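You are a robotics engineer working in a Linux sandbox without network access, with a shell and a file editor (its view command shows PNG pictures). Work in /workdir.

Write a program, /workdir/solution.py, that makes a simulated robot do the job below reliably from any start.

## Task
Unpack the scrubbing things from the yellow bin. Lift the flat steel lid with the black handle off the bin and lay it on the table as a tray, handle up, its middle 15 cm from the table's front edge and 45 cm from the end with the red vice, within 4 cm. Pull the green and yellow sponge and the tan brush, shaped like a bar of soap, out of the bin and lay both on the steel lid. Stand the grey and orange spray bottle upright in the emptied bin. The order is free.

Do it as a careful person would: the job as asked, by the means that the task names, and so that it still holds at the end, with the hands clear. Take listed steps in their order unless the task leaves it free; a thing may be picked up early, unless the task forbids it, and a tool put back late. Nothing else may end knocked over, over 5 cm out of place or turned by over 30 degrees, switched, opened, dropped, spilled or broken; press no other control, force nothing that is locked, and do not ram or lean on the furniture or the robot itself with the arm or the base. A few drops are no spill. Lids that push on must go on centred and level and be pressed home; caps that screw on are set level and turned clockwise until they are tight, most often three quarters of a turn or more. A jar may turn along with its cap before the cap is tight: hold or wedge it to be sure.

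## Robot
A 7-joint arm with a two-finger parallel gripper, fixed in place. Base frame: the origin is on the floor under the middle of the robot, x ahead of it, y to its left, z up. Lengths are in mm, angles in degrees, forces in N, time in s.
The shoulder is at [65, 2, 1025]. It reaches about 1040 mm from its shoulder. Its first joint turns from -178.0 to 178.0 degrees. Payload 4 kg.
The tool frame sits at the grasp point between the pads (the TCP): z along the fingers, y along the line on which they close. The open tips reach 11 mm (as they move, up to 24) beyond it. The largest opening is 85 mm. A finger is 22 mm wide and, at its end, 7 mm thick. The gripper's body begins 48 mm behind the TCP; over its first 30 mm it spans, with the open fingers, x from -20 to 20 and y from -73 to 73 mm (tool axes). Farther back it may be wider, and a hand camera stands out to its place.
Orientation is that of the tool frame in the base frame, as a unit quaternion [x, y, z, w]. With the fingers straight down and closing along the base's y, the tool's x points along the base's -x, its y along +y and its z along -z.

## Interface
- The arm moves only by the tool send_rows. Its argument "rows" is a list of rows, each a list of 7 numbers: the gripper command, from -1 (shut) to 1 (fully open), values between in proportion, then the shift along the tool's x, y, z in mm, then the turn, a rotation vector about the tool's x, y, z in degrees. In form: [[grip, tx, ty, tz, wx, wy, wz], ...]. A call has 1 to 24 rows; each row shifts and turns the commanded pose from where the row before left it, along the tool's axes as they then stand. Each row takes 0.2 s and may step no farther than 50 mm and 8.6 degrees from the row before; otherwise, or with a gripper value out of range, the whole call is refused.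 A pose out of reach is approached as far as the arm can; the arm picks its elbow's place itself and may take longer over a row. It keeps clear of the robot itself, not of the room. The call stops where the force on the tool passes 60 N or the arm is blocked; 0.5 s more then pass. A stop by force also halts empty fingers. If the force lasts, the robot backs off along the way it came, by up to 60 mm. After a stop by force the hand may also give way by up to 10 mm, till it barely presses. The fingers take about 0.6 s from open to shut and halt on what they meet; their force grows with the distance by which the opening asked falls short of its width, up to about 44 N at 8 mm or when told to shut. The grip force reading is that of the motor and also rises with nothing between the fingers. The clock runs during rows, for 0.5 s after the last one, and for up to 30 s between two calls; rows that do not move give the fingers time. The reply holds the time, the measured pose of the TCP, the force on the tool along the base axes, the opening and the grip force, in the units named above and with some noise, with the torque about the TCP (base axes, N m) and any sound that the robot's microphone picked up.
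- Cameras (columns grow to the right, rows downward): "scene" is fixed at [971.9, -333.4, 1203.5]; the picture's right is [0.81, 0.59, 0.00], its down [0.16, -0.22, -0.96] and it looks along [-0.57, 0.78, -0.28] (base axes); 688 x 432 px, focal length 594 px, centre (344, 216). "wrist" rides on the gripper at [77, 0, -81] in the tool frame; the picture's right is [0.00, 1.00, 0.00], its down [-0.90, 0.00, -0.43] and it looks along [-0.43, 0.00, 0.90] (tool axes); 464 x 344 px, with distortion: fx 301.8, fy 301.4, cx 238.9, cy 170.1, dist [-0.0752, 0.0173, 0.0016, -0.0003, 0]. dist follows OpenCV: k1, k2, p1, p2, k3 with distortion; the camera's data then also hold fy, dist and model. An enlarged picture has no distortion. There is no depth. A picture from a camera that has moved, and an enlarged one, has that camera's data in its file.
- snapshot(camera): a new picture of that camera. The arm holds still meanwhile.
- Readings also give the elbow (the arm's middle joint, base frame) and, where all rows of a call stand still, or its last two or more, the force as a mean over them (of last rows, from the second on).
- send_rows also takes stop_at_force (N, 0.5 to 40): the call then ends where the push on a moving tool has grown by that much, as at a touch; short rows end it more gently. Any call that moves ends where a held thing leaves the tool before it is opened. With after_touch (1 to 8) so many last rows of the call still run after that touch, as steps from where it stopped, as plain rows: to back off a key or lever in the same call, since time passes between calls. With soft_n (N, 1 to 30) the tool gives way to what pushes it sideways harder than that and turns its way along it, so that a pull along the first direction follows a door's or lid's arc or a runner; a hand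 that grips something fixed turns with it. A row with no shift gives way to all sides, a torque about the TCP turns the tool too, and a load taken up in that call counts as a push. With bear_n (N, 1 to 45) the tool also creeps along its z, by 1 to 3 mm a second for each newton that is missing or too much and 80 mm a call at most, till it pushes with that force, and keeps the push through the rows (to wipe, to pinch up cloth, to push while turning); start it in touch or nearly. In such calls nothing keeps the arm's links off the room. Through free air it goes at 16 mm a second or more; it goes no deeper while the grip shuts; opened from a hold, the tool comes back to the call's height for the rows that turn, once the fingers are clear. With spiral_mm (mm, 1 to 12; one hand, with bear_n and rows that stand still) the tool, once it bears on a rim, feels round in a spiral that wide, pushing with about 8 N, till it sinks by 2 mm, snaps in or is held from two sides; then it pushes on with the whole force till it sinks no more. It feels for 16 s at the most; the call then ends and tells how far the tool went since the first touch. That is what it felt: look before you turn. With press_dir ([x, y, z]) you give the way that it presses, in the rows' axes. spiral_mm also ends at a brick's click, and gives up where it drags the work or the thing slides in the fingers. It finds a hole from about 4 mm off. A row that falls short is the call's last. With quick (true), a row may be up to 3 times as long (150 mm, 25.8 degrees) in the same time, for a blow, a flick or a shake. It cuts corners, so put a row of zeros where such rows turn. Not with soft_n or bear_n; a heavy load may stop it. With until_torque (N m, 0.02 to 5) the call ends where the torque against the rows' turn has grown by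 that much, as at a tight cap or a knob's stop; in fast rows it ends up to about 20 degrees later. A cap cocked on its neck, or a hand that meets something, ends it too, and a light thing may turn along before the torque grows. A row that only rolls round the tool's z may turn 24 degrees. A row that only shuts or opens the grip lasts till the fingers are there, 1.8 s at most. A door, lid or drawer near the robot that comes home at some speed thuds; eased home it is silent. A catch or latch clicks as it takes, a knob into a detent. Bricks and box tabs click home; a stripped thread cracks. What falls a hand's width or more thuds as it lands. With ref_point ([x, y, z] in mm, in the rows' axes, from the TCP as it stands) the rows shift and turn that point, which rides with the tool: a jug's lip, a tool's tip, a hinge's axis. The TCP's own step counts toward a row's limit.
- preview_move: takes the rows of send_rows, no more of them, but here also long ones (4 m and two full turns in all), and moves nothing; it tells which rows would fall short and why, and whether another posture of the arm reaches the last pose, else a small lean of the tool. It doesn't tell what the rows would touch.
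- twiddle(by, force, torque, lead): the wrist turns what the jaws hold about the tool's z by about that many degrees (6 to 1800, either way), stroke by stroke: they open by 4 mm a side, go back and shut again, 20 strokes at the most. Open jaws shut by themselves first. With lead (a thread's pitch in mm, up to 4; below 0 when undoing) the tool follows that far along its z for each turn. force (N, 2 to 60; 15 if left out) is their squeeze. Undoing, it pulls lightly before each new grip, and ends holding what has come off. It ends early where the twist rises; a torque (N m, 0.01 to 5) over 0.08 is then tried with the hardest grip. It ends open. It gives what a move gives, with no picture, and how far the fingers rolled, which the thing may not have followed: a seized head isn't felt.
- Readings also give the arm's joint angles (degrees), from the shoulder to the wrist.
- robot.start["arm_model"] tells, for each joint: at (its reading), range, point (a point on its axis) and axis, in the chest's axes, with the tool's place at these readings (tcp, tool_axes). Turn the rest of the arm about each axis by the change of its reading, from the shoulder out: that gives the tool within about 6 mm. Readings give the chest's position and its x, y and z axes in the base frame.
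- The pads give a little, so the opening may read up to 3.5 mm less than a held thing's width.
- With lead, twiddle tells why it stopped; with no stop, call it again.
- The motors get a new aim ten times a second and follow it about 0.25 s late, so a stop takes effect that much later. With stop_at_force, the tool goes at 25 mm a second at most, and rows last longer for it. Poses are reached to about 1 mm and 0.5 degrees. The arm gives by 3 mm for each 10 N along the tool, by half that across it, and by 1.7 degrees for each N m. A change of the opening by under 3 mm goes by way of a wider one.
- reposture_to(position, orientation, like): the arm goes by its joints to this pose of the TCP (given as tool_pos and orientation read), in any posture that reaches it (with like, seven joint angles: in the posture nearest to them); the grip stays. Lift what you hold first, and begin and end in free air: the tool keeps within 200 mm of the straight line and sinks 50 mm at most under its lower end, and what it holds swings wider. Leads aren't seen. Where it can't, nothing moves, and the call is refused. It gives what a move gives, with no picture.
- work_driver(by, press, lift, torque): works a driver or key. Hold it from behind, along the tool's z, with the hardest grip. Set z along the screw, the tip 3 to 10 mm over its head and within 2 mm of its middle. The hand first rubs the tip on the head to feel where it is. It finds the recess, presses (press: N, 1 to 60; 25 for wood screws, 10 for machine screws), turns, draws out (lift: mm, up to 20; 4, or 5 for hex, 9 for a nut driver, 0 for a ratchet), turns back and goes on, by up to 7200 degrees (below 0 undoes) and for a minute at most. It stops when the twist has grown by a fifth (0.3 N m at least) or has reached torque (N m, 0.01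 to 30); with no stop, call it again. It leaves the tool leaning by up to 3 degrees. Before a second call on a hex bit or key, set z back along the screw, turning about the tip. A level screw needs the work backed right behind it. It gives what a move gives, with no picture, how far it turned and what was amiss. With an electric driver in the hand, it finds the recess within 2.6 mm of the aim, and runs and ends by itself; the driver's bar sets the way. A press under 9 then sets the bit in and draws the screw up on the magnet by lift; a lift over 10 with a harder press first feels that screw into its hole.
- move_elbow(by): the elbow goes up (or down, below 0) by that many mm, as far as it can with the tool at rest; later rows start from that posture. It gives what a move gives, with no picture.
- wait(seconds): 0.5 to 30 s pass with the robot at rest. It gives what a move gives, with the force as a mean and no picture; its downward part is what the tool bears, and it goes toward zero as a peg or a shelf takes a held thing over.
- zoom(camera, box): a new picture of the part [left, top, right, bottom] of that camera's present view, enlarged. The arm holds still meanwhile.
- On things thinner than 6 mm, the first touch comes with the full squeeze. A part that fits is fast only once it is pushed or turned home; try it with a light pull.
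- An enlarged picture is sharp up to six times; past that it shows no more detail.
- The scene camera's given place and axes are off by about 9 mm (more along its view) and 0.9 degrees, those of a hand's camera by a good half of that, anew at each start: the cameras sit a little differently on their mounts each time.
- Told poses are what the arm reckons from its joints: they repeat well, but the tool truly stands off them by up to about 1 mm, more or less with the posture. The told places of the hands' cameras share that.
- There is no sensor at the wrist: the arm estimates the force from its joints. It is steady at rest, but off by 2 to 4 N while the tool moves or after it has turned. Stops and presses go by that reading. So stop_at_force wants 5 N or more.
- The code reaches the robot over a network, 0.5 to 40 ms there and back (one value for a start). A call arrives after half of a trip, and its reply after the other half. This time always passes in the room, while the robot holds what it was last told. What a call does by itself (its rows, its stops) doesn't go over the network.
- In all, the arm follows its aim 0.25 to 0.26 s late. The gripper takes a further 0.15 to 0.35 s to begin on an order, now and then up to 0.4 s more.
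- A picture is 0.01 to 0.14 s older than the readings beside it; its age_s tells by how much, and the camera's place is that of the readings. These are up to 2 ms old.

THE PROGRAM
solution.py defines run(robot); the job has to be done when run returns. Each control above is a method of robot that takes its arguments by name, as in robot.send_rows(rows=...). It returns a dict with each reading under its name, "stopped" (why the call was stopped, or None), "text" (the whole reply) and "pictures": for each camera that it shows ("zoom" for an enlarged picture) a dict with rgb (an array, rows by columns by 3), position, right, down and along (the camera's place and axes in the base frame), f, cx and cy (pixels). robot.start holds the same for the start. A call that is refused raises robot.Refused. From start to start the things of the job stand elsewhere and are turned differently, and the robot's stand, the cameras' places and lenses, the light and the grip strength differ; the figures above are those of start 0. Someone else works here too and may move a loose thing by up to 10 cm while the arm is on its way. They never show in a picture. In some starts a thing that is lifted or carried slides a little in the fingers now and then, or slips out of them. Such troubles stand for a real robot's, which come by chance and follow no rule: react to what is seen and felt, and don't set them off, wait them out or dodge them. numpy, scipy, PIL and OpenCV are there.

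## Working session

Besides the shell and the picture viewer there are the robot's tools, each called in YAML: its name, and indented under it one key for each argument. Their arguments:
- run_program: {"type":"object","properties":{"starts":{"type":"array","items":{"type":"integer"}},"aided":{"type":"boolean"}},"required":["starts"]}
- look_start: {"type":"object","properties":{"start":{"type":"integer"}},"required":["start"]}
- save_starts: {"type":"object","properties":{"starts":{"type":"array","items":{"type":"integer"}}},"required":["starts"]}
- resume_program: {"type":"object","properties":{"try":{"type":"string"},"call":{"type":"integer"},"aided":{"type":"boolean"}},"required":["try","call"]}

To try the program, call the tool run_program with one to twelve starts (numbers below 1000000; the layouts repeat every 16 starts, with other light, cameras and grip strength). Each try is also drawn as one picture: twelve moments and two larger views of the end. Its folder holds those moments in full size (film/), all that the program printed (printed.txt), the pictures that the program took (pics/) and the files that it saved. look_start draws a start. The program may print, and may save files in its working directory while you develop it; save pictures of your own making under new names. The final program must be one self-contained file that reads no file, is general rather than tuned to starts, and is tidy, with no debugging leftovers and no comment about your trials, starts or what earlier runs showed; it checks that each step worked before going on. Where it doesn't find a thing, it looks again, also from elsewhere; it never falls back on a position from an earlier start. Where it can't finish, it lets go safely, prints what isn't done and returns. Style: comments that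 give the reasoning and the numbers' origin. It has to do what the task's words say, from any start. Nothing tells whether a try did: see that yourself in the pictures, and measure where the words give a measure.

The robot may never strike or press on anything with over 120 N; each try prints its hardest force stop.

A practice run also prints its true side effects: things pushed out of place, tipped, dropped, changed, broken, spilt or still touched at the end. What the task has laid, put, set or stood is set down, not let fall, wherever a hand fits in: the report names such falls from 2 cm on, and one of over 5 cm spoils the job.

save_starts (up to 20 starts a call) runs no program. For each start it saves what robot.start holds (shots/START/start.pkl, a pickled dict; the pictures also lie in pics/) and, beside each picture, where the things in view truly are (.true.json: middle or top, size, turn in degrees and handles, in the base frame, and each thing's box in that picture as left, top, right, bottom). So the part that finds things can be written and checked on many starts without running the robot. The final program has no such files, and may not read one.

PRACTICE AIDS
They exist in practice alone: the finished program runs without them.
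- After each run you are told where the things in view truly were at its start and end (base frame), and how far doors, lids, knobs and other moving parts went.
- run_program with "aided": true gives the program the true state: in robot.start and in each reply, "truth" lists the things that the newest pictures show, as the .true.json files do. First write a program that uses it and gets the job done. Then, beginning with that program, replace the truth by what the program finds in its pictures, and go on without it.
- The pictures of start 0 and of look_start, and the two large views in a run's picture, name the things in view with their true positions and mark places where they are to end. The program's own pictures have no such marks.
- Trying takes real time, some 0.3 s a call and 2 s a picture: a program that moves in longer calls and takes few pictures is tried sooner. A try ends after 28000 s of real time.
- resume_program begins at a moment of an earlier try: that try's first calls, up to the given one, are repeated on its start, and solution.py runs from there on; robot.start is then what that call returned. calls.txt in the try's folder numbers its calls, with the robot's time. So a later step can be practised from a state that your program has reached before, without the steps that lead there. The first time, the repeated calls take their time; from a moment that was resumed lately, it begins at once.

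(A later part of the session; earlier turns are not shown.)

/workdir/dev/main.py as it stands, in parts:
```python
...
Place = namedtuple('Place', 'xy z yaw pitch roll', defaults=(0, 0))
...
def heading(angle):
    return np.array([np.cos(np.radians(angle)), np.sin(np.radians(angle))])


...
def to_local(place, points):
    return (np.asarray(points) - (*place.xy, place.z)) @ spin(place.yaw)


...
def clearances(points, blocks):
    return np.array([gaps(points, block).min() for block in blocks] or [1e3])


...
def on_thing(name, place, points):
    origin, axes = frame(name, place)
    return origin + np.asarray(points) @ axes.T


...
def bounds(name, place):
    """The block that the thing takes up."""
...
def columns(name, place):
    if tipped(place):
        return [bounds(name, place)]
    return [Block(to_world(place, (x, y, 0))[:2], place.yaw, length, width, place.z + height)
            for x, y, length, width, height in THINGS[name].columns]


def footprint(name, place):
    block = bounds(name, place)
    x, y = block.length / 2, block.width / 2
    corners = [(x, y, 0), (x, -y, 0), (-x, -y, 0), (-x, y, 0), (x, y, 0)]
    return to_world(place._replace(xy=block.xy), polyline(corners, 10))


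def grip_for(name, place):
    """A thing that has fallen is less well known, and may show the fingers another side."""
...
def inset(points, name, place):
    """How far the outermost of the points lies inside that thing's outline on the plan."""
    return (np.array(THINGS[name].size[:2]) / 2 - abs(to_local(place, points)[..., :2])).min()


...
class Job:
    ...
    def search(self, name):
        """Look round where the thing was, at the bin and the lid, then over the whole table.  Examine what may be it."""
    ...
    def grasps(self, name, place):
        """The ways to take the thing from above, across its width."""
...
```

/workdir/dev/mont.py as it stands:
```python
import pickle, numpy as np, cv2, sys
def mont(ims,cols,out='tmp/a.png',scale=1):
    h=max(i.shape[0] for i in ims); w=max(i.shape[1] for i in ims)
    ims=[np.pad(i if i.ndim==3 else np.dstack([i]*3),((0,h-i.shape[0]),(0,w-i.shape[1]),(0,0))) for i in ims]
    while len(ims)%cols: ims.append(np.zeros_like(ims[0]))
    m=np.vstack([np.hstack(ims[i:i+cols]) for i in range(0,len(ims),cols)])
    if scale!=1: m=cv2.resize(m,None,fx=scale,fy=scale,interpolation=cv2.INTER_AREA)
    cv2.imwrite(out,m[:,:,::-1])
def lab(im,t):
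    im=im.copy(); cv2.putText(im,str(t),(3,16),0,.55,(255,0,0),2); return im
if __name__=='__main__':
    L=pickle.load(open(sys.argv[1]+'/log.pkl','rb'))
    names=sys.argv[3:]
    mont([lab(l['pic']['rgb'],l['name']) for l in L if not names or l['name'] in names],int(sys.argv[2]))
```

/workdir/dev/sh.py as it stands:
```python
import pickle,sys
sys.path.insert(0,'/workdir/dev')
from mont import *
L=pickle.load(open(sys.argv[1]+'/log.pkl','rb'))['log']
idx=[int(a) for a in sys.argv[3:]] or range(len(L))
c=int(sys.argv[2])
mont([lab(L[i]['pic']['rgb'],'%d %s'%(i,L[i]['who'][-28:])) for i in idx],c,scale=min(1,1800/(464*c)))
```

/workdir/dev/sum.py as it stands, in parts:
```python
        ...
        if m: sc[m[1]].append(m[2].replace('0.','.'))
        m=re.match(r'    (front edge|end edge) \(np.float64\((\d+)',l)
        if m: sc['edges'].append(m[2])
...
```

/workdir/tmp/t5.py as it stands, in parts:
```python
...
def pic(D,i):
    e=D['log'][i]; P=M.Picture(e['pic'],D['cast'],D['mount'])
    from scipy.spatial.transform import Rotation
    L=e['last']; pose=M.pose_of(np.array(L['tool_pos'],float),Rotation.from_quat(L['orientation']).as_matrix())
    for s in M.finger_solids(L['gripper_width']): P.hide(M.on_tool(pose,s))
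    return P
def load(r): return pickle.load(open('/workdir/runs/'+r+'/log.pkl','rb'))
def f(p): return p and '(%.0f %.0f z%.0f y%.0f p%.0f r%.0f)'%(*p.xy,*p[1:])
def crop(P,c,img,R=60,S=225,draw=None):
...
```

run_program:
  starts: [0,4]
  aided: true

```text
start 0: the program ran to its end; ended at 1458 s after 485 calls; force stops 0; side effects: spray tipped; spray was dropped, not set down; parts brush was dropped, not set down; parts brush was let fall 13 cm into its place; degreaser spray was let fall 18 cm into its place; picture: runs/015_start0/film.png
truly, at the start (base frame, mm): bath lid middle [469.0, 413.0, 901.0], turned -56.0 degrees; sponge middle [503.0, 363.0, 780.0]; parts brush middle [447.0, 446.0, 781.0], turned -56.0 degrees; degreaser spray middle [779.0, 207.0, 872.0], turned 163.0 degrees
truly, at the end (base frame, mm): bath lid middle [230.0, 692.0, 776.0], turned 135.0 degrees; table front strip top [516.0, 375.0, 760.0], turned -45.0 degrees; sponge middle [152.0, 736.0, 782.0]; parts brush middle [297.0, 691.0, 783.0], turned 134.0 degrees; degreaser spray middle [486.0, 309.0, 826.0], turned -171.0 degrees; degreaser spray trigger middle [526.0, 251.0, 849.0], turned to -0.0 degrees (shut 0.0, open 20.0); parts bin middle [466.0, 381.0, 822.0], turned 30.0 degrees
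truly, parts that move: degreaser spray trigger turns from 0 (shut) to 20 (open) degrees: -0 at the start, -0 to -0 on the way, -0 at the end; hollow-ended pulley turns from 0 (shut) to 360 (open) degrees: 0 at the start, 0 to 0 on the way, 0 at the end; motor bell turns from 0 (shut) to 360 (open) degrees: 0.1 at the start, 0.1 to 0.1 on the way, 0.1 at the end; large flanged pulley turns from 0 (shut) to 360 (open) degrees: 0 at the start, 0 to 0 on the way, 0 at the end; vice jaw slides from 0 (shut) to 80 (open) mm: 0 at the start, 0 to 0 on the way, 0 at the end; tester power key slides from 0 (shut) to 2 (open) mm: -0 at the start, -0 to -0 on the way, -0 at the end; pinion turns from 0 (shut) to 360 (open) degrees: -0 at the start, -0 to -0 on the way, -0 at the end; pinion turns from 0 (shut) to 360 (open) degrees: -0 at the start, -0 to -0 on the way, -0 at the end
 again: there is no way to stand the bottle up.
Looking again: there is no way to stand the bottle up.
Looking again: there is no way to stand the bottle up.
Looking again: there is no way to stand the bottle up.
Looking again: there is no way to stand the bottle up.
Looking again: there is no way to stand the bottle up.
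Not in place, or not seen to be: bottle.
GOAL [226.2 692.1] true [226. 693.]

start 4: the program ran to its end; ended at 1413 s after 566 calls; force stops 0; side effects: parts brush was dropped, not set down; parts brush was let fall 14 cm into its place; picture: runs/015_start4/film.png
truly, at the start (base frame, mm): bath lid middle [512.0, 428.0, 901.0], turned -124.0 degrees; table front strip top [551.0, 340.0, 760.0], turned -45.0 degrees; sponge middle [479.0, 378.0, 780.0]; parts brush middle [535.0, 461.0, 781.0], turned -124.0 degrees; degreaser spray middle [711.0, 265.0, 872.0], turned -146.0 degrees
truly, at the end (base frame, mm): bath lid middle [261.0, 664.0, 776.0], turned -45.0 degrees; table front strip top [551.0, 340.0, 760.0], turned -45.0 degrees; sponge middle [312.0, 583.0, 782.0]; parts brush middle [551.0, 435.0, 782.0], turned -136.0 degrees; degreaser spray middle [711.0, 265.0, 872.0], turned -146.0 degrees; motor bin top [503.0, 415.0, 764.0], turned -34.0 degrees; degreaser spray trigger middle [736.0, 282.0, 940.0], turned to -0.0 degrees (shut 0.0, open 20.0); parts bin middle [503.0, 415.0, 822.0], turned -34.0 degrees; hollow-ended pulley middle [700.0, 486.0, 790.0], turned to 0.0 degrees (shut 0.0, open 360.0); five-way motor plug middle [691.0, 457.0, 764.0], turned 32.0 degrees; motor lead middle [715.0, 440.0, 766.0]; pinion middle [758.0, 435.0, 790.0], turned to -0.0 degrees (shut 0.0, open 360.0); ferrite-lead round stepper motor middle [700.0, 487.0, 770.0], turned -46.0 degrees; brass-pinion round stepper motor middle [756.0, 435.0, 771.0], turned -101.0 degrees; brushed motor middle [604.0, 561.0, 779.0], turned 136.0 degrees; motor lead middle [718.0, 514.0, 771.0]
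truly, parts that move: degreaser spray trigger turns from 0 (shut) to 20 (open) degrees: -0 at the start, -0 to -0 on the way, -0 at the end; hollow-ended pulley turns from 0 (shut) to 360 (open) degrees: 0 at the start, 0 to 0 on the way, 0 at the end; pinion turns from 0 (shut) to 360 (open) degrees: -0 at the start, -0 to -0 on the way, -0 at the end; motor bell turns from 0 (shut) to 360 (open) degrees: 0.1 at the start, 0.1 to 0.1 on the way, 0.1 at the end; brass gear turns from 0 (shut) to 360 (open) degrees: 0 at the start, 0 to 0 on the way, 0 at the end; large flanged pulley turns from 0 (shut) to 360 (open) degrees: 0 at the start, 0 to 0 on the way, 0 at the end; vice jaw slides from 0 (shut) to 80 (open) mm: 0 at the start, 0 to 0 on the way, 0 at the end; pinion turns from 0 (shut) to 360 (open) degrees: -0 at the start, -0 to -0 on the way, -0 at the end
ing again: there is no way to take the bottle to its place.
Looking again: there is no way to take the bottle to its place.
Looking again: there is no way to take the bottle to its place.
Looking again: there is no way to take the bottle to its place.
Looking again: there is no way to take the bottle to its place.
Not in place, or not seen to be: brush, bottle.
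GOAL [259.4 665. ] true [261. 658.]
```

```bash
cd /workdir; for r in 015_start0 015_start4; do echo == $r; grep -E '^(DROP|EXAM|Looking|Stopped|Trace|  SHORT)|REPOST|REFUSED' runs/$r/out.txt | sed 's/np.float64//g; s/array//g' | cut -c1-150 | uniq -c | head -48; done
```

```text
== 015_start0
      1   SHORT [ 218.2  641.8 1129.2] [76.2 18.   0. ] [228.1 687.5 964.2] [-45.5  -5.3   0.4] [  73.   70.  -41.    4.   36.  104. -123.] 2] out of reach, a
      1   SHORT [ 218.2  641.8 1129.2] [76.2 18.   0. ] [227.  684.1 970.1] [-40.8  -4.4   0.9] [  74.   69.  -41.    4.   36.  105. -118.] 0] out of reach, a
      1   #54 REPOSTURE [319.9, 450.4, 1140.2] [58 15 -3 74  1 73 -1] 
      1 DROP brush 0.31 Pose(p=([375.7, 516. , 950. ]), yaw=(108.39832945707039), lean=20.07831440032688, roll=-25.512766814724163)
      1 Looking again: the brush left the fingers.
      1   #81 REPOSTURE [331.2, 443.4, 1140.6] [59 15  0 74  0 73  0] 
      1 EXAM brush (292 656 z762 y120 p-45 r90) (289 665 z760 y118 p-0 r80) true (291, 667, 783, 118.0, 77)
      1 DROP brush 0.5 Pose(p=([344.6, 556.1, 950. ]), yaw=(78.58275353971324), lean=-15.410832023352397, roll=-29.67837466458145)
      1 Looking again: the brush left the fingers.
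      1   #113 REPOSTURE [319.9, 450.2, 1140.9] [59 15 -2 74  0 73  0] 
      1 EXAM brush (324 577 z762 y35 p0 r90) (324 579 z760 y35 p0 r90) true (325, 580, 779, 34.0, 96)
      1 DROP brush 0.76 Pose(p=([276.5, 652.6, 950. ]), yaw=(3.7160571712882984), lean=-19.811733500705415, roll=13.8397841599824)
      1 Looking again: the brush left the fingers.
      1   #145 REPOSTURE [320.3, 450.4, 1140.0] [58 15 -2 74  1 72  0] 
      1 EXAM brush (149 626 z762 y35 p0 r90) (150 629 z760 y38 p0 r90) true (152, 628, 782, -143.0, 90)
      1 DROP brush 0.33 Pose(p=([392.8, 511.5, 950. ]), yaw=(5.452646955134163), lean=-22.771279842881473, roll=28.121560521541966)
      1 Looking again: the brush left the fingers.
      1   #177 REPOSTURE [343.2, 436.2, 1140.3] [55 15 -2 74  0 73  0] 
      1 EXAM brush (346 472 z762 y54 p0 r0) (345 471 z760 y53 p0 r0) true (345, 473, 777, -126.0, 0)
      1 EXAM brush (312 450 z762 y54 p0 r0) (312 450 z760 y54 p0 r0) true (312, 450, 777, -126.0, 0)
      1 Looking again: the brush is no longer where it was seen.
      1   #224 REPOSTURE [319.5, 450.2, 1140.5] [59 15 -2 74  0 73  0] 
      1 EXAM brush (346 499 z762 y54 p0 r0) (346 498 z760 y54 p0 r0) true (346, 500, 777, -126.0, 0)
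      1   SHORT [ 218.5  642.9 1129.2] [76.2 18.   0. ] [304.5 668.9 946.7] [-37.7  -8.3   0.3] [  66.   71.  -25.    2.   17.  104. -107.] 9] out of reach, a
      1   SHORT [ 218.5  642.9 1129.2] [76.2 18.   0. ] [302.  667.6 951.9] [-35.   -7.6   0.7] [  66.   71.  -24.    2.   16.  104. -104.] 0] out of reach, a
      1   #260 REPOSTURE [319.9, 450.4, 1140.0] [58 15 -2 74  1 72  0] 
      1   SHORT [ 218.4  642.7 1129.2] [76.2 18.   0. ] [147.5 718.1 946. ] [-147.3   -7.6    0.1] [ 85.  71. -13.   2.  20. 102. 128.] ] out of reach, approa
      1   SHORT [ 218.4  642.7 1129.2] [76.2 18.   0. ] [149.1 715.2 949.3] [-150.4   -7.4   -0.1] [ 85.  71. -13.   1.  20. 103. 126.] ] out of reach, approa
      1   #293 REPOSTURE [320.2, 450.1, 1140.0] [62 15  4 74 -2 73  2] 
      1 DROP bottle 0.75 Pose(p=([ 547.3,  342.7, 1134. ]), yaw=(-5.970691860584161), lean=-3.8606263517849126, roll=24.323054636088614)
      1 Looking again: the bottle left the fingers.
      1   #324 REPOSTURE [485.0, 299.0, 1140.5] [36 15  2 74 -1 72  1] 
      1 EXAM bottle (487 307 z762 y0 p0 r60) (486 308 z760 y4 p-2 r69) true (486, 309, 826, -171.0, 69)
      1 Looking again: there is no way to stand the bottle up.
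      1   #343 REPOSTURE [481.5, 304.8, 1140.1] [36 15  0 74  0 73  0] 
      1 EXAM bottle (484 305 z762 y0 p0 r60) (484 307 z760 y2 p3 r68) true (486, 309, 826, -171.0, 69)
      1 Looking again: there is no way to stand the bottle up.
      1   #361 REPOSTURE [482.4, 303.9, 1139.9] [37 15  2 74  0 73  1] 
      1 EXAM bottle (484 306 z762 y0 p0 r60) (486 308 z760 y2 p0 r68) true (486, 309, 826, -171.0, 69)
      1 Looking again: there is no way to stand the bottle up.
      1   #379 REPOSTURE [481.2, 304.4, 1139.9] [36 15  1 75  0 72  0] 
      1 EXAM bottle (484 306 z762 y0 p0 r60) (487 308 z760 y3 p-1 r69) true (486, 309, 826, -171.0, 69)
      1 Looking again: there is no way to stand the bottle up.
      1   #397 REPOSTURE [481.9, 304.2, 1140.3] [35 15 -1 74  0 72  0] 
      1 EXAM bottle (484 306 z762 y0 p0 r60) (486 308 z760 y2 p-0 r68) true (486, 309, 826, -171.0, 69)
      1 Looking again: there is no way to stand the bottle up.
      1   #415 REPOSTURE [481.3, 305.2, 1140.2] [36 15  1 74  0 73  0] 
      1 EXAM bottle (480 306 z762 y188 p60 r-90) (486 307 z760 y2 p1 r69) true (486, 309, 826, -171.0, 69)
== 015_start4
      1   SHORT [  73.3  379.8 1250. ] [88. 48.  0.] [ 183.1  358.3 1251.4] [70.9 48.2  0.2] [130.  50. 160. 105. -73. 117.  70.] .9] out of reach, approached
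      1   SHORT [  73.3  379.8 1250. ] [88. 48.  0.] [ 183.3  358.3 1251.5] [70.9 48.2  0.2] [130.  50. 160. 105. -73. 117.  70.] .1] out of reach, approached
      1   #14 REPOSTURE [320.5, 450.3, 1140.5] [60 15  1 74  0 73  0] 
      1 DROP brush 0.22 Pose(p=([483. , 506.1, 950. ]), yaw=(18.141079123492993), lean=17.391138033883024, roll=46.7015837238345)
      1 Looking again: the brush left the fingers.
      1   #79 REPOSTURE [392.9, 399.3, 1140.4] [54 15  6 74 -2 73  1] 
      1 EXAM brush (310 497 z762 y40 p0 r-90) (306 497 z760 y40 p0 r-90) true (305, 497, 778, 40.0, 90)
      1 DROP brush 0.2 Pose(p=([495.7, 519.4, 950. ]), yaw=(38.82754669726035), lean=8.79585655889185, roll=-31.581455196865388)
      1 Looking again: the brush left the fingers.
      1   #112 REPOSTURE [394.0, 398.8, 1140.0] [53 15  4 74 -1 73  1] 
      1 EXAM brush (495 460 z762 y90 p45 r90) (493 458 z764 y88 p0 r90) true (494, 457, 782, -91.0, 90)
      1 EXAM brush (525 465 z762 y90 p-45 r90) (524 464 z764 y89 p0 r90) true (524, 462, 782, -91.0, 90)
      1 DROP brush -0.05 Pose(p=([558.8, 452.1, 950. ]), yaw=(58.437638734787946), lean=-2.212030510450056, roll=-43.63770453733103)
      1 Looking again: the brush left the fingers.
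      1   #168 REPOSTURE [445.8, 348.7, 1140.3] [43 15  2 74  0 73  1] 
      1 EXAM brush (545 424 z762 y45 p0 r90) (544 423 z764 y44 p0 r90) true (545, 422, 782, -136.0, 90)
      1 EXAM brush (544 440 z762 y45 p0 r90) (542 438 z764 y44 p0 r90) true (542, 437, 782, -136.0, 90)
      1 EXAM brush (551 452 z762 y45 p0 r90) (550 451 z760 y45 p0 r90) true (550, 449, 782, -136.0, 90)
      1 EXAM brush (541 438 z762 y45 p0 r90) (539 437 z764 y44 p0 r90) true (540, 436, 782, -136.0, 90)
      1 EXAM brush (556 442 z762 y45 p-45 r90) (555 440 z764 y44 p0 r90) true (555, 438, 782, -136.0, 90)
      1 EXAM brush (539 438 z762 y45 p0 r90) (538 436 z764 y44 p0 r90) true (538, 435, 782, -136.0, 90)
      1 EXAM brush (554 441 z762 y45 p0 r90) (553 439 z764 y44 p0 r90) true (552, 438, 782, -136.0, 90)
      1 EXAM brush (550 454 z762 y45 p0 r90) (550 453 z764 y44 p0 r90) true (549, 452, 782, -136.0, 90)
      1 EXAM brush (554 439 z762 y45 p0 r90) (551 437 z764 y44 p0 r90) true (551, 435, 782, -136.0, 90)
      1 Looking again: the sponge left the fingers.
      1   #386 REPOSTURE [434.9, 360.6, 1140.2] [46 15  3 74 -1 73  1] 
      1 EXAM sponge (461 367 z762 y145 p0 r0) (460 366 z764 y147 p0 r0) true (460, 365, 780, None, None)
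      1 EXAM sponge (459 380 z762 y145 p0 r0) (458 379 z764 y146 p0 r0) true (457, 379, 780, None, None)
      1 Looking again: there is no way to take the bottle to its place.
      1   #457 REPOSTURE [502.8, 272.7, 1140.0] [33 15  3 74 -1 73  1] 
      1 Looking again: there is no way to take the bottle to its place.
      1   #471 REPOSTURE [502.8, 272.9, 1139.5] [33 15  2 75 -1 72  1] 
      1 Looking again: there is no way to take the bottle to its place.
      1   #485 REPOSTURE [502.8, 272.7, 1140.1] [33 15  2 74 -1 73  1] 
      1 Looking again: there is no way to take the bottle to its place.
      1   #499 REPOSTURE [503.7, 271.6, 1140.1] [33 15  2 74  0 73  0] 
      1 Looking again: there is no way to take the bottle to its place.
      1   #513 REPOSTURE [502.6, 272.7, 1139.6] [34 15  4 74 -1 72  1] 
      1 Looking again: there is no way to take the bottle to its place.
      1   #527 REPOSTURE [502.2, 272.8, 1139.9] [33 15  2 74 -1 72  1] 
      1 Looking again: there is no way to take the bottle to its place.
      1   #541 REPOSTURE [502.9, 272.4, 1139.9] [32 15  1 74  0 73  0] 
      1 Looking again: there is no way to take the bottle to its place.
      1   #555 REPOSTURE [503.5, 272.1, 1140.0] [33 15  3 74 -1 73  1] 
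```

```bash
cd /workdir && cat > tmp/ex.py <<'E'
import sys
sys.path.insert(0,'/workdir/tmp')
from t5 import *
o=[]
for a in sys.argv[1:]:
    r,ks=a.split(':'); D=load(r)
    for k in map(int,ks.split(',')):
        name,rough,i0,i1,at=D['exams'][k]; p=M.Place(*at[name])
        c=np.r_[p.xy,(p.z+M.bounds(name,p).top)/2]
        for i in range(i0,i1):
            P=pic(D,i); o.append(lab(crop(P,c,P.raw,R=170 if name in('bottle','lid') else 130,S=300,draw=(name,p)),'%s e%d p%d'%(r[4:],k,i)))
mont(o,6,scale=1)
E
python3 tmp/ex.py 015_start0:6 015_start4:1,3,11; grep -n -B14 -A3 'sponge left' runs/015_start4/out.txt | cut -c1-190
```

```text
552-  #373 t=939.8 one_round/one_round/take/approach/get_to/travel/<genexpr> [460.0, 387.1, 958.8] F [1.3, -1.4, 0.9] w 85.1 0.1 [ 52  46  11  54   0  91 103]  
553-  #374 t=941.2 one_round/one_round/take/open_to [460.1, 386.8, 958.4] F [1.4, -1.9, 0.9] w 76.4 0.0 [ 52  46  11  54   0  91 103]  
554-  #375 pic 114 one_round/one_round/take/still_there
555-    still 0.70 [-1.  2.  0.] 1.3
556-  #376 t=946.6 one_round/one_round/take/feel [462.1, 385.6, 855.1] F [-1.9, 0.5, 4.1] w 76.4 0.1 [ 52  52  11  63  -1  77 102]  
557-  #377 t=947.8 one_round/one_round/take/feel [462.3, 385.4, 842.1] F [1.9, -0.2, -1.8] w 76.4 0.1 [ 52  52  10  64  -1  75 102]  
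558-  #378 pic 115 one_round/one_round/take/still_there
559-  #379 t=950.2 one_round/one_round/take/feel [459.7, 385.7, 803.2] F [-1.2, -1.4, -1.1] w 76.4 0.1 [ 53  55  11  66  -2  70 102]  
560-  #380 t=952.4 one_round/one_round/take/open_to [461.5, 386.9, 806.9] F [-1.6, -1.0, 3.1] w 39.9 5.9 [ 52  55  11  66  -2  71 102]  
561-  #381 t=953.6 one_round/one_round/take/open_to [461.5, 386.9, 806.9] F [-1.7, -1.1, 3.1] w 39.9 5.7 [ 52  55  11  66  -2  71 102]  
562-  #382 t=955.1 one_round/one_round/carry [459.4, 385.2, 828.2] F [-2.6, 0.1, -0.3] w 37.2 0.0 [ 52  53  10  66  -1  72 102] stopped in row 5: the held thing left the tool; the commanded 
563-      truth sponge [467.0, 374.0, 780.0] -> [460.0, 365.0, 780.0] None None rel [  1. -20. -48.]
564-  #383 t=956.6 one_round/one_round/open_to [459.3, 385.0, 827.3] F [-3.1, -1.3, -0.4] w 76.4 0.1 [ 52  53  10  66  -1  72 102]  
565-  #384 t=958.9 one_round/one_round [459.8, 384.7, 935.8] F [-0.8, -0.2, -1.2] w 76.4 0.0 [ 52  47  10  57   1  87 102]  
566:Looking again: the sponge left the fingers.
567-  #385 t=961.4 unwind/travel/<genexpr> [394.0, 321.8, 1140.1] F [-1.0, -3.0, -1.5] w 76.4 0.1 [ 54  30  12  51   2 110 104]  
568-  #386 REPOSTURE [434.9, 360.6, 1140.2] [46 15  3 74 -1 73  1] 
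569-  #387 t=970.2 one_round/one_round/find/look/get_to/travel/<genexpr> [246.9, 619.9, 1128.5] F [-3.1, 0.9, -2.5] w 76.4 0.1 [70 36 -8 45  6 82 -3]  
```

View /workdir/tmp/a.png

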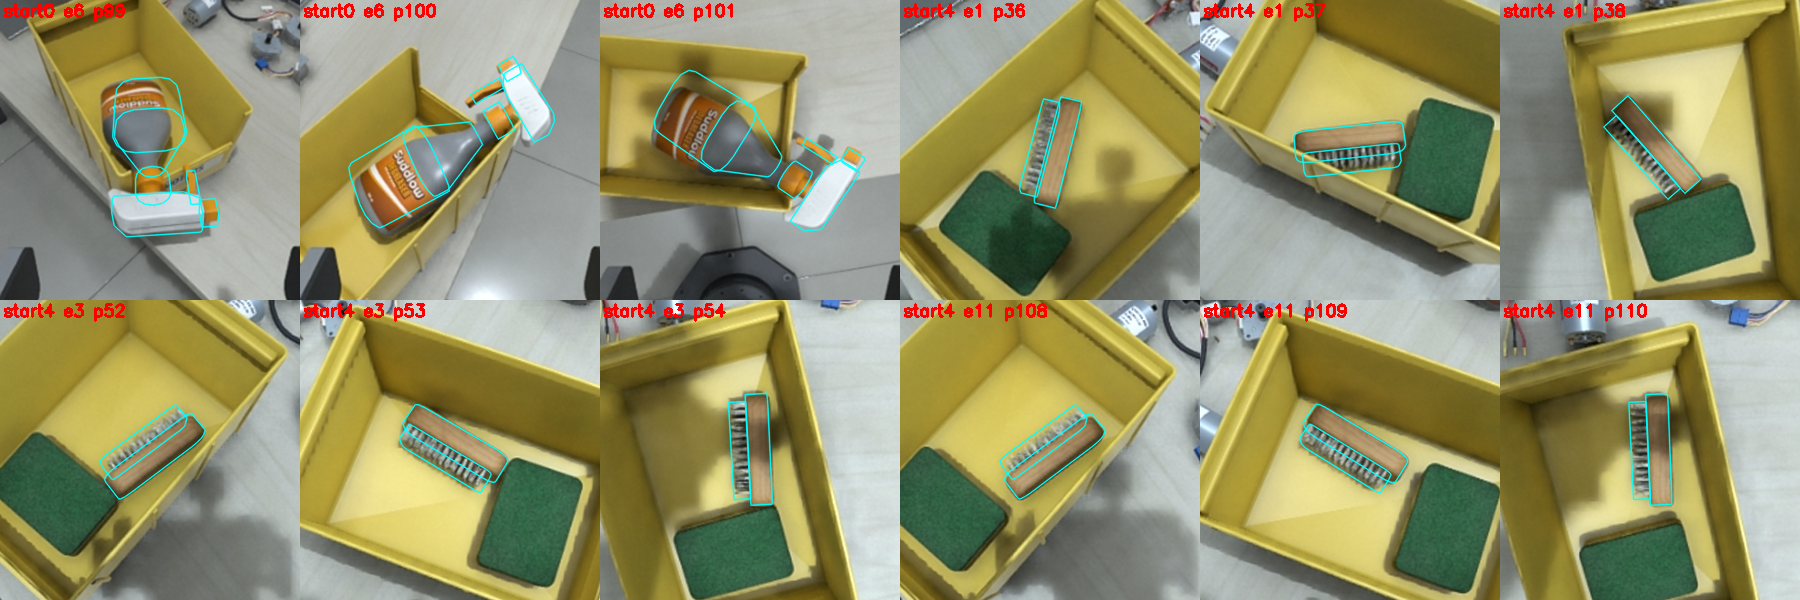

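```bash
cd /workdir && cat > tmp/pl.py <<'E'
import sys
sys.path.insert(0,'/workdir/tmp')
from t5 import *
import re
class R: 
    start=dict(tool_pos=[400,300,1100],orientation=[0,1,0,0],gripper_width=85); Refused=KeyError
def job(r,k):
    D=load(r); name,rough,i0,i1,at=D['exams'][k]; j=M.Job(R); j.at={n:M.Place(*v) for n,v in at.items()}; j.bottle_seen=True
    g=re.search(r'GOAL \[ *([\d.]+) +([\d.]+)',open('/workdir/runs/'+r+'/out.txt').read()); j.goal=M.Place(np.array([float(g[1]),float(g[2])]),760,135)
    j.grip=M.grip_for(name,j.at[name]); return j,name,j.at[name]
def fq(q): return '[%.0f %.0f %.0f y%.0f l%.0f r%.0f]'%(*q.p,*q[1:])
if __name__=='__main__':
    j,name,p=job('015_start0',6); print(f(p),f(j.at['bin']),M.to_local(j.at['bin'],M.on_thing(name,p,[(0,0,0),(0,0,145),(0,0,209)])))
    G=j.grasps(name,p); print(len(G))
    for c,room,q in G[:6]: print('%.1f %.1f'%(c,room),fq(q))
    print(sorted((round(g[1],1) for g in G))[-5:])
    j,name,p=job('015_start4',11); print(f(p),M.to_local(j.at['bin'],np.r_[p.xy,0]),M.to_local(j.at['bin'],np.r_[j.at['sponge'].xy,0]),j.grip,p.yaw-j.at['bin'].yaw)
    for turn in range(0,360,45):
        o=[]
        for L in (15,30,45,60):
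            e=p._replace(xy=p.xy+L*M.heading(j.at['bin'].yaw+turn)); out=M.footprint(name,e); G=j.grasps(name,e)
            o.append('in%3.0f cl%3.0f c%3.0f r%3.0f'%(M.inset(out,'bin',j.at['bin']),M.clearances(out,M.columns('sponge',j.at['sponge'])).min(),G[0][0],G[0][1]))
        print(turn,' | '.join(o))
E
python3 tmp/pl.py
```

```text
(486 308 z760 y4 p-2 r69) (467 379 z760 y300 p0 r0) [[-21.9  29.2  24.9]
 [ 98.2 -32.9  77.4]
 [151.2 -60.3 100.5]]
44
50.9 -1.4 [485 277 844 y101 l2 r-21]
50.9 -1.4 [485 277 844 y-79 l-2 r21]
51.0 -1.3 [485 276 844 y-79 l-12 r21]
51.0 -1.3 [485 276 844 y101 l12 r-21]
54.2 -1.9 [485 276 844 y101 l7 r-21]
54.2 -1.9 [485 276 844 y-79 l-7 r21]
[np.float64(-1.6), np.float64(-1.4), np.float64(-1.4), np.float64(-1.3), np.float64(-1.3)]
(551 437 z764 y44 p0 r90) [ -45.6   27.  -760. ] [  42.1    0.8 -760. ] Grip(open=np.float64(58.00000000000007), shut=np.float64(0.0), least=np.float64(26.4444444444445), most=49) -191.19121834280824
0 in 22 cl -7 c 39 r -1 | in 22 cl-19 c 39 r -1 | in 22 cl-30 c 43 r -1 | in 22 cl-27 c 58 r -1
45 in 12 cl -1 c 44 r -2 | in  1 cl -8 c 33 r  0 | in-10 cl-13 c 13 r  8 | in-20 cl -2 c 10 r 10
90 in  7 cl  9 c 41 r -1 | in -8 cl 12 c 14 r  6 | in-23 cl 15 c 10 r  9 | in-38 cl 21 c  7 r  8
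135 in 12 cl 19 c 44 r -2 | in  1 cl 31 c 33 r  0 | in-10 cl 43 c 14 r  6 | in-20 cl 56 c 25 r  6
180 in  8 cl 23 c 39 r -1 | in -7 cl 38 c 41 r -1 | in-22 cl 53 c 55 r -1 | in-37 cl 68 c 91 r -1
225 in 12 cl 19 c 40 r  0 | in  1 cl 29 c 45 r -1 | in -9 cl 40 c 46 r -2 | in-20 cl 51 c 51 r -2
270 in 23 cl  8 c 46 r -1 | in 23 cl  8 c 44 r -2 | in 23 cl  8 c 41 r -1 | in 16 cl  8 c 43 r -1
315 in 33 cl -2 c 40 r  0 | in 43 cl-13 c 45 r -1 | in 44 cl-24 c 47 r -2 | in 34 cl-28 c 58 r -1
```

```bash
cd /workdir && for r in runs/01[2345]*; do grep -A6 -E 'take/open_to.* w (3[89]|4[0-2])\.[0-9] [3-9]\.' $r/out.txt | grep -E 'take/open_to|truth sponge' | awk -v r=$r '/open_to/{if(!a){a=1; printf "%s z=%s w=%s f=%s ", substr(r,6), $6,$12,$13}} /truth/{if(!b){b=1; printf "rel %s", substr($0,index($0,"rel")+3)}} END{print ""}'; done | grep z=; python3 dev/sh.py runs/015_start4 4 113 114 115 119
```

```text
012_start0 z=802.1] w=40.0 f=6.9 rel  [ -3.  -7. -27.]
012_start4 z=801.6] w=40.3 f=7.2 rel  [-14.   3. -27.]
012_start8 z=802.8] w=40.0 f=7.0 rel  [ -1.  -8. -23.]
013_start1 z=802.9] w=39.7 f=7.4 rel  [-13.   7. -28.]
013_start10 z=801.1] w=39.6 f=7.7 
013_start3 z=802.9] w=40.0 f=6.9 rel  [ -9.  -4. -28.]
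013_start5 z=802.4] w=40.0 f=7.6 rel  [ -1.  -9. -28.]
013_start6 z=801.4] w=39.6 f=7.6 rel  [-12.   3. -27.]
013_start7 z=802.3] w=40.0 f=6.7 rel  [  1.  10. -28.]
013_start9 z=801.3] w=38.9 f=8.3 rel  [ -2. -11. -28.]
014_start12 z=806.5] w=39.5 f=6.0 rel  [-14.  -7. -26.]
014_start14 z=803.8] w=40.0 f=6.9 rel  [ -9.  -6. -30.]
014_start15 z=804.8] w=39.6 f=7.0 rel  [ -5. -15. -29.]
014_start18 z=804.8] w=39.9 f=6.3 rel  [  2. -11. -31.]
014_start26 z=804.3] w=38.9 f=7.4 rel  [  1.  -8. -24.]
015_start0 z=805.6] w=39.6 f=7.2 rel  [ -8. -11. -31.]
015_start4 z=806.9] w=39.9 f=5.9 rel  [  1. -20. -48.]
```

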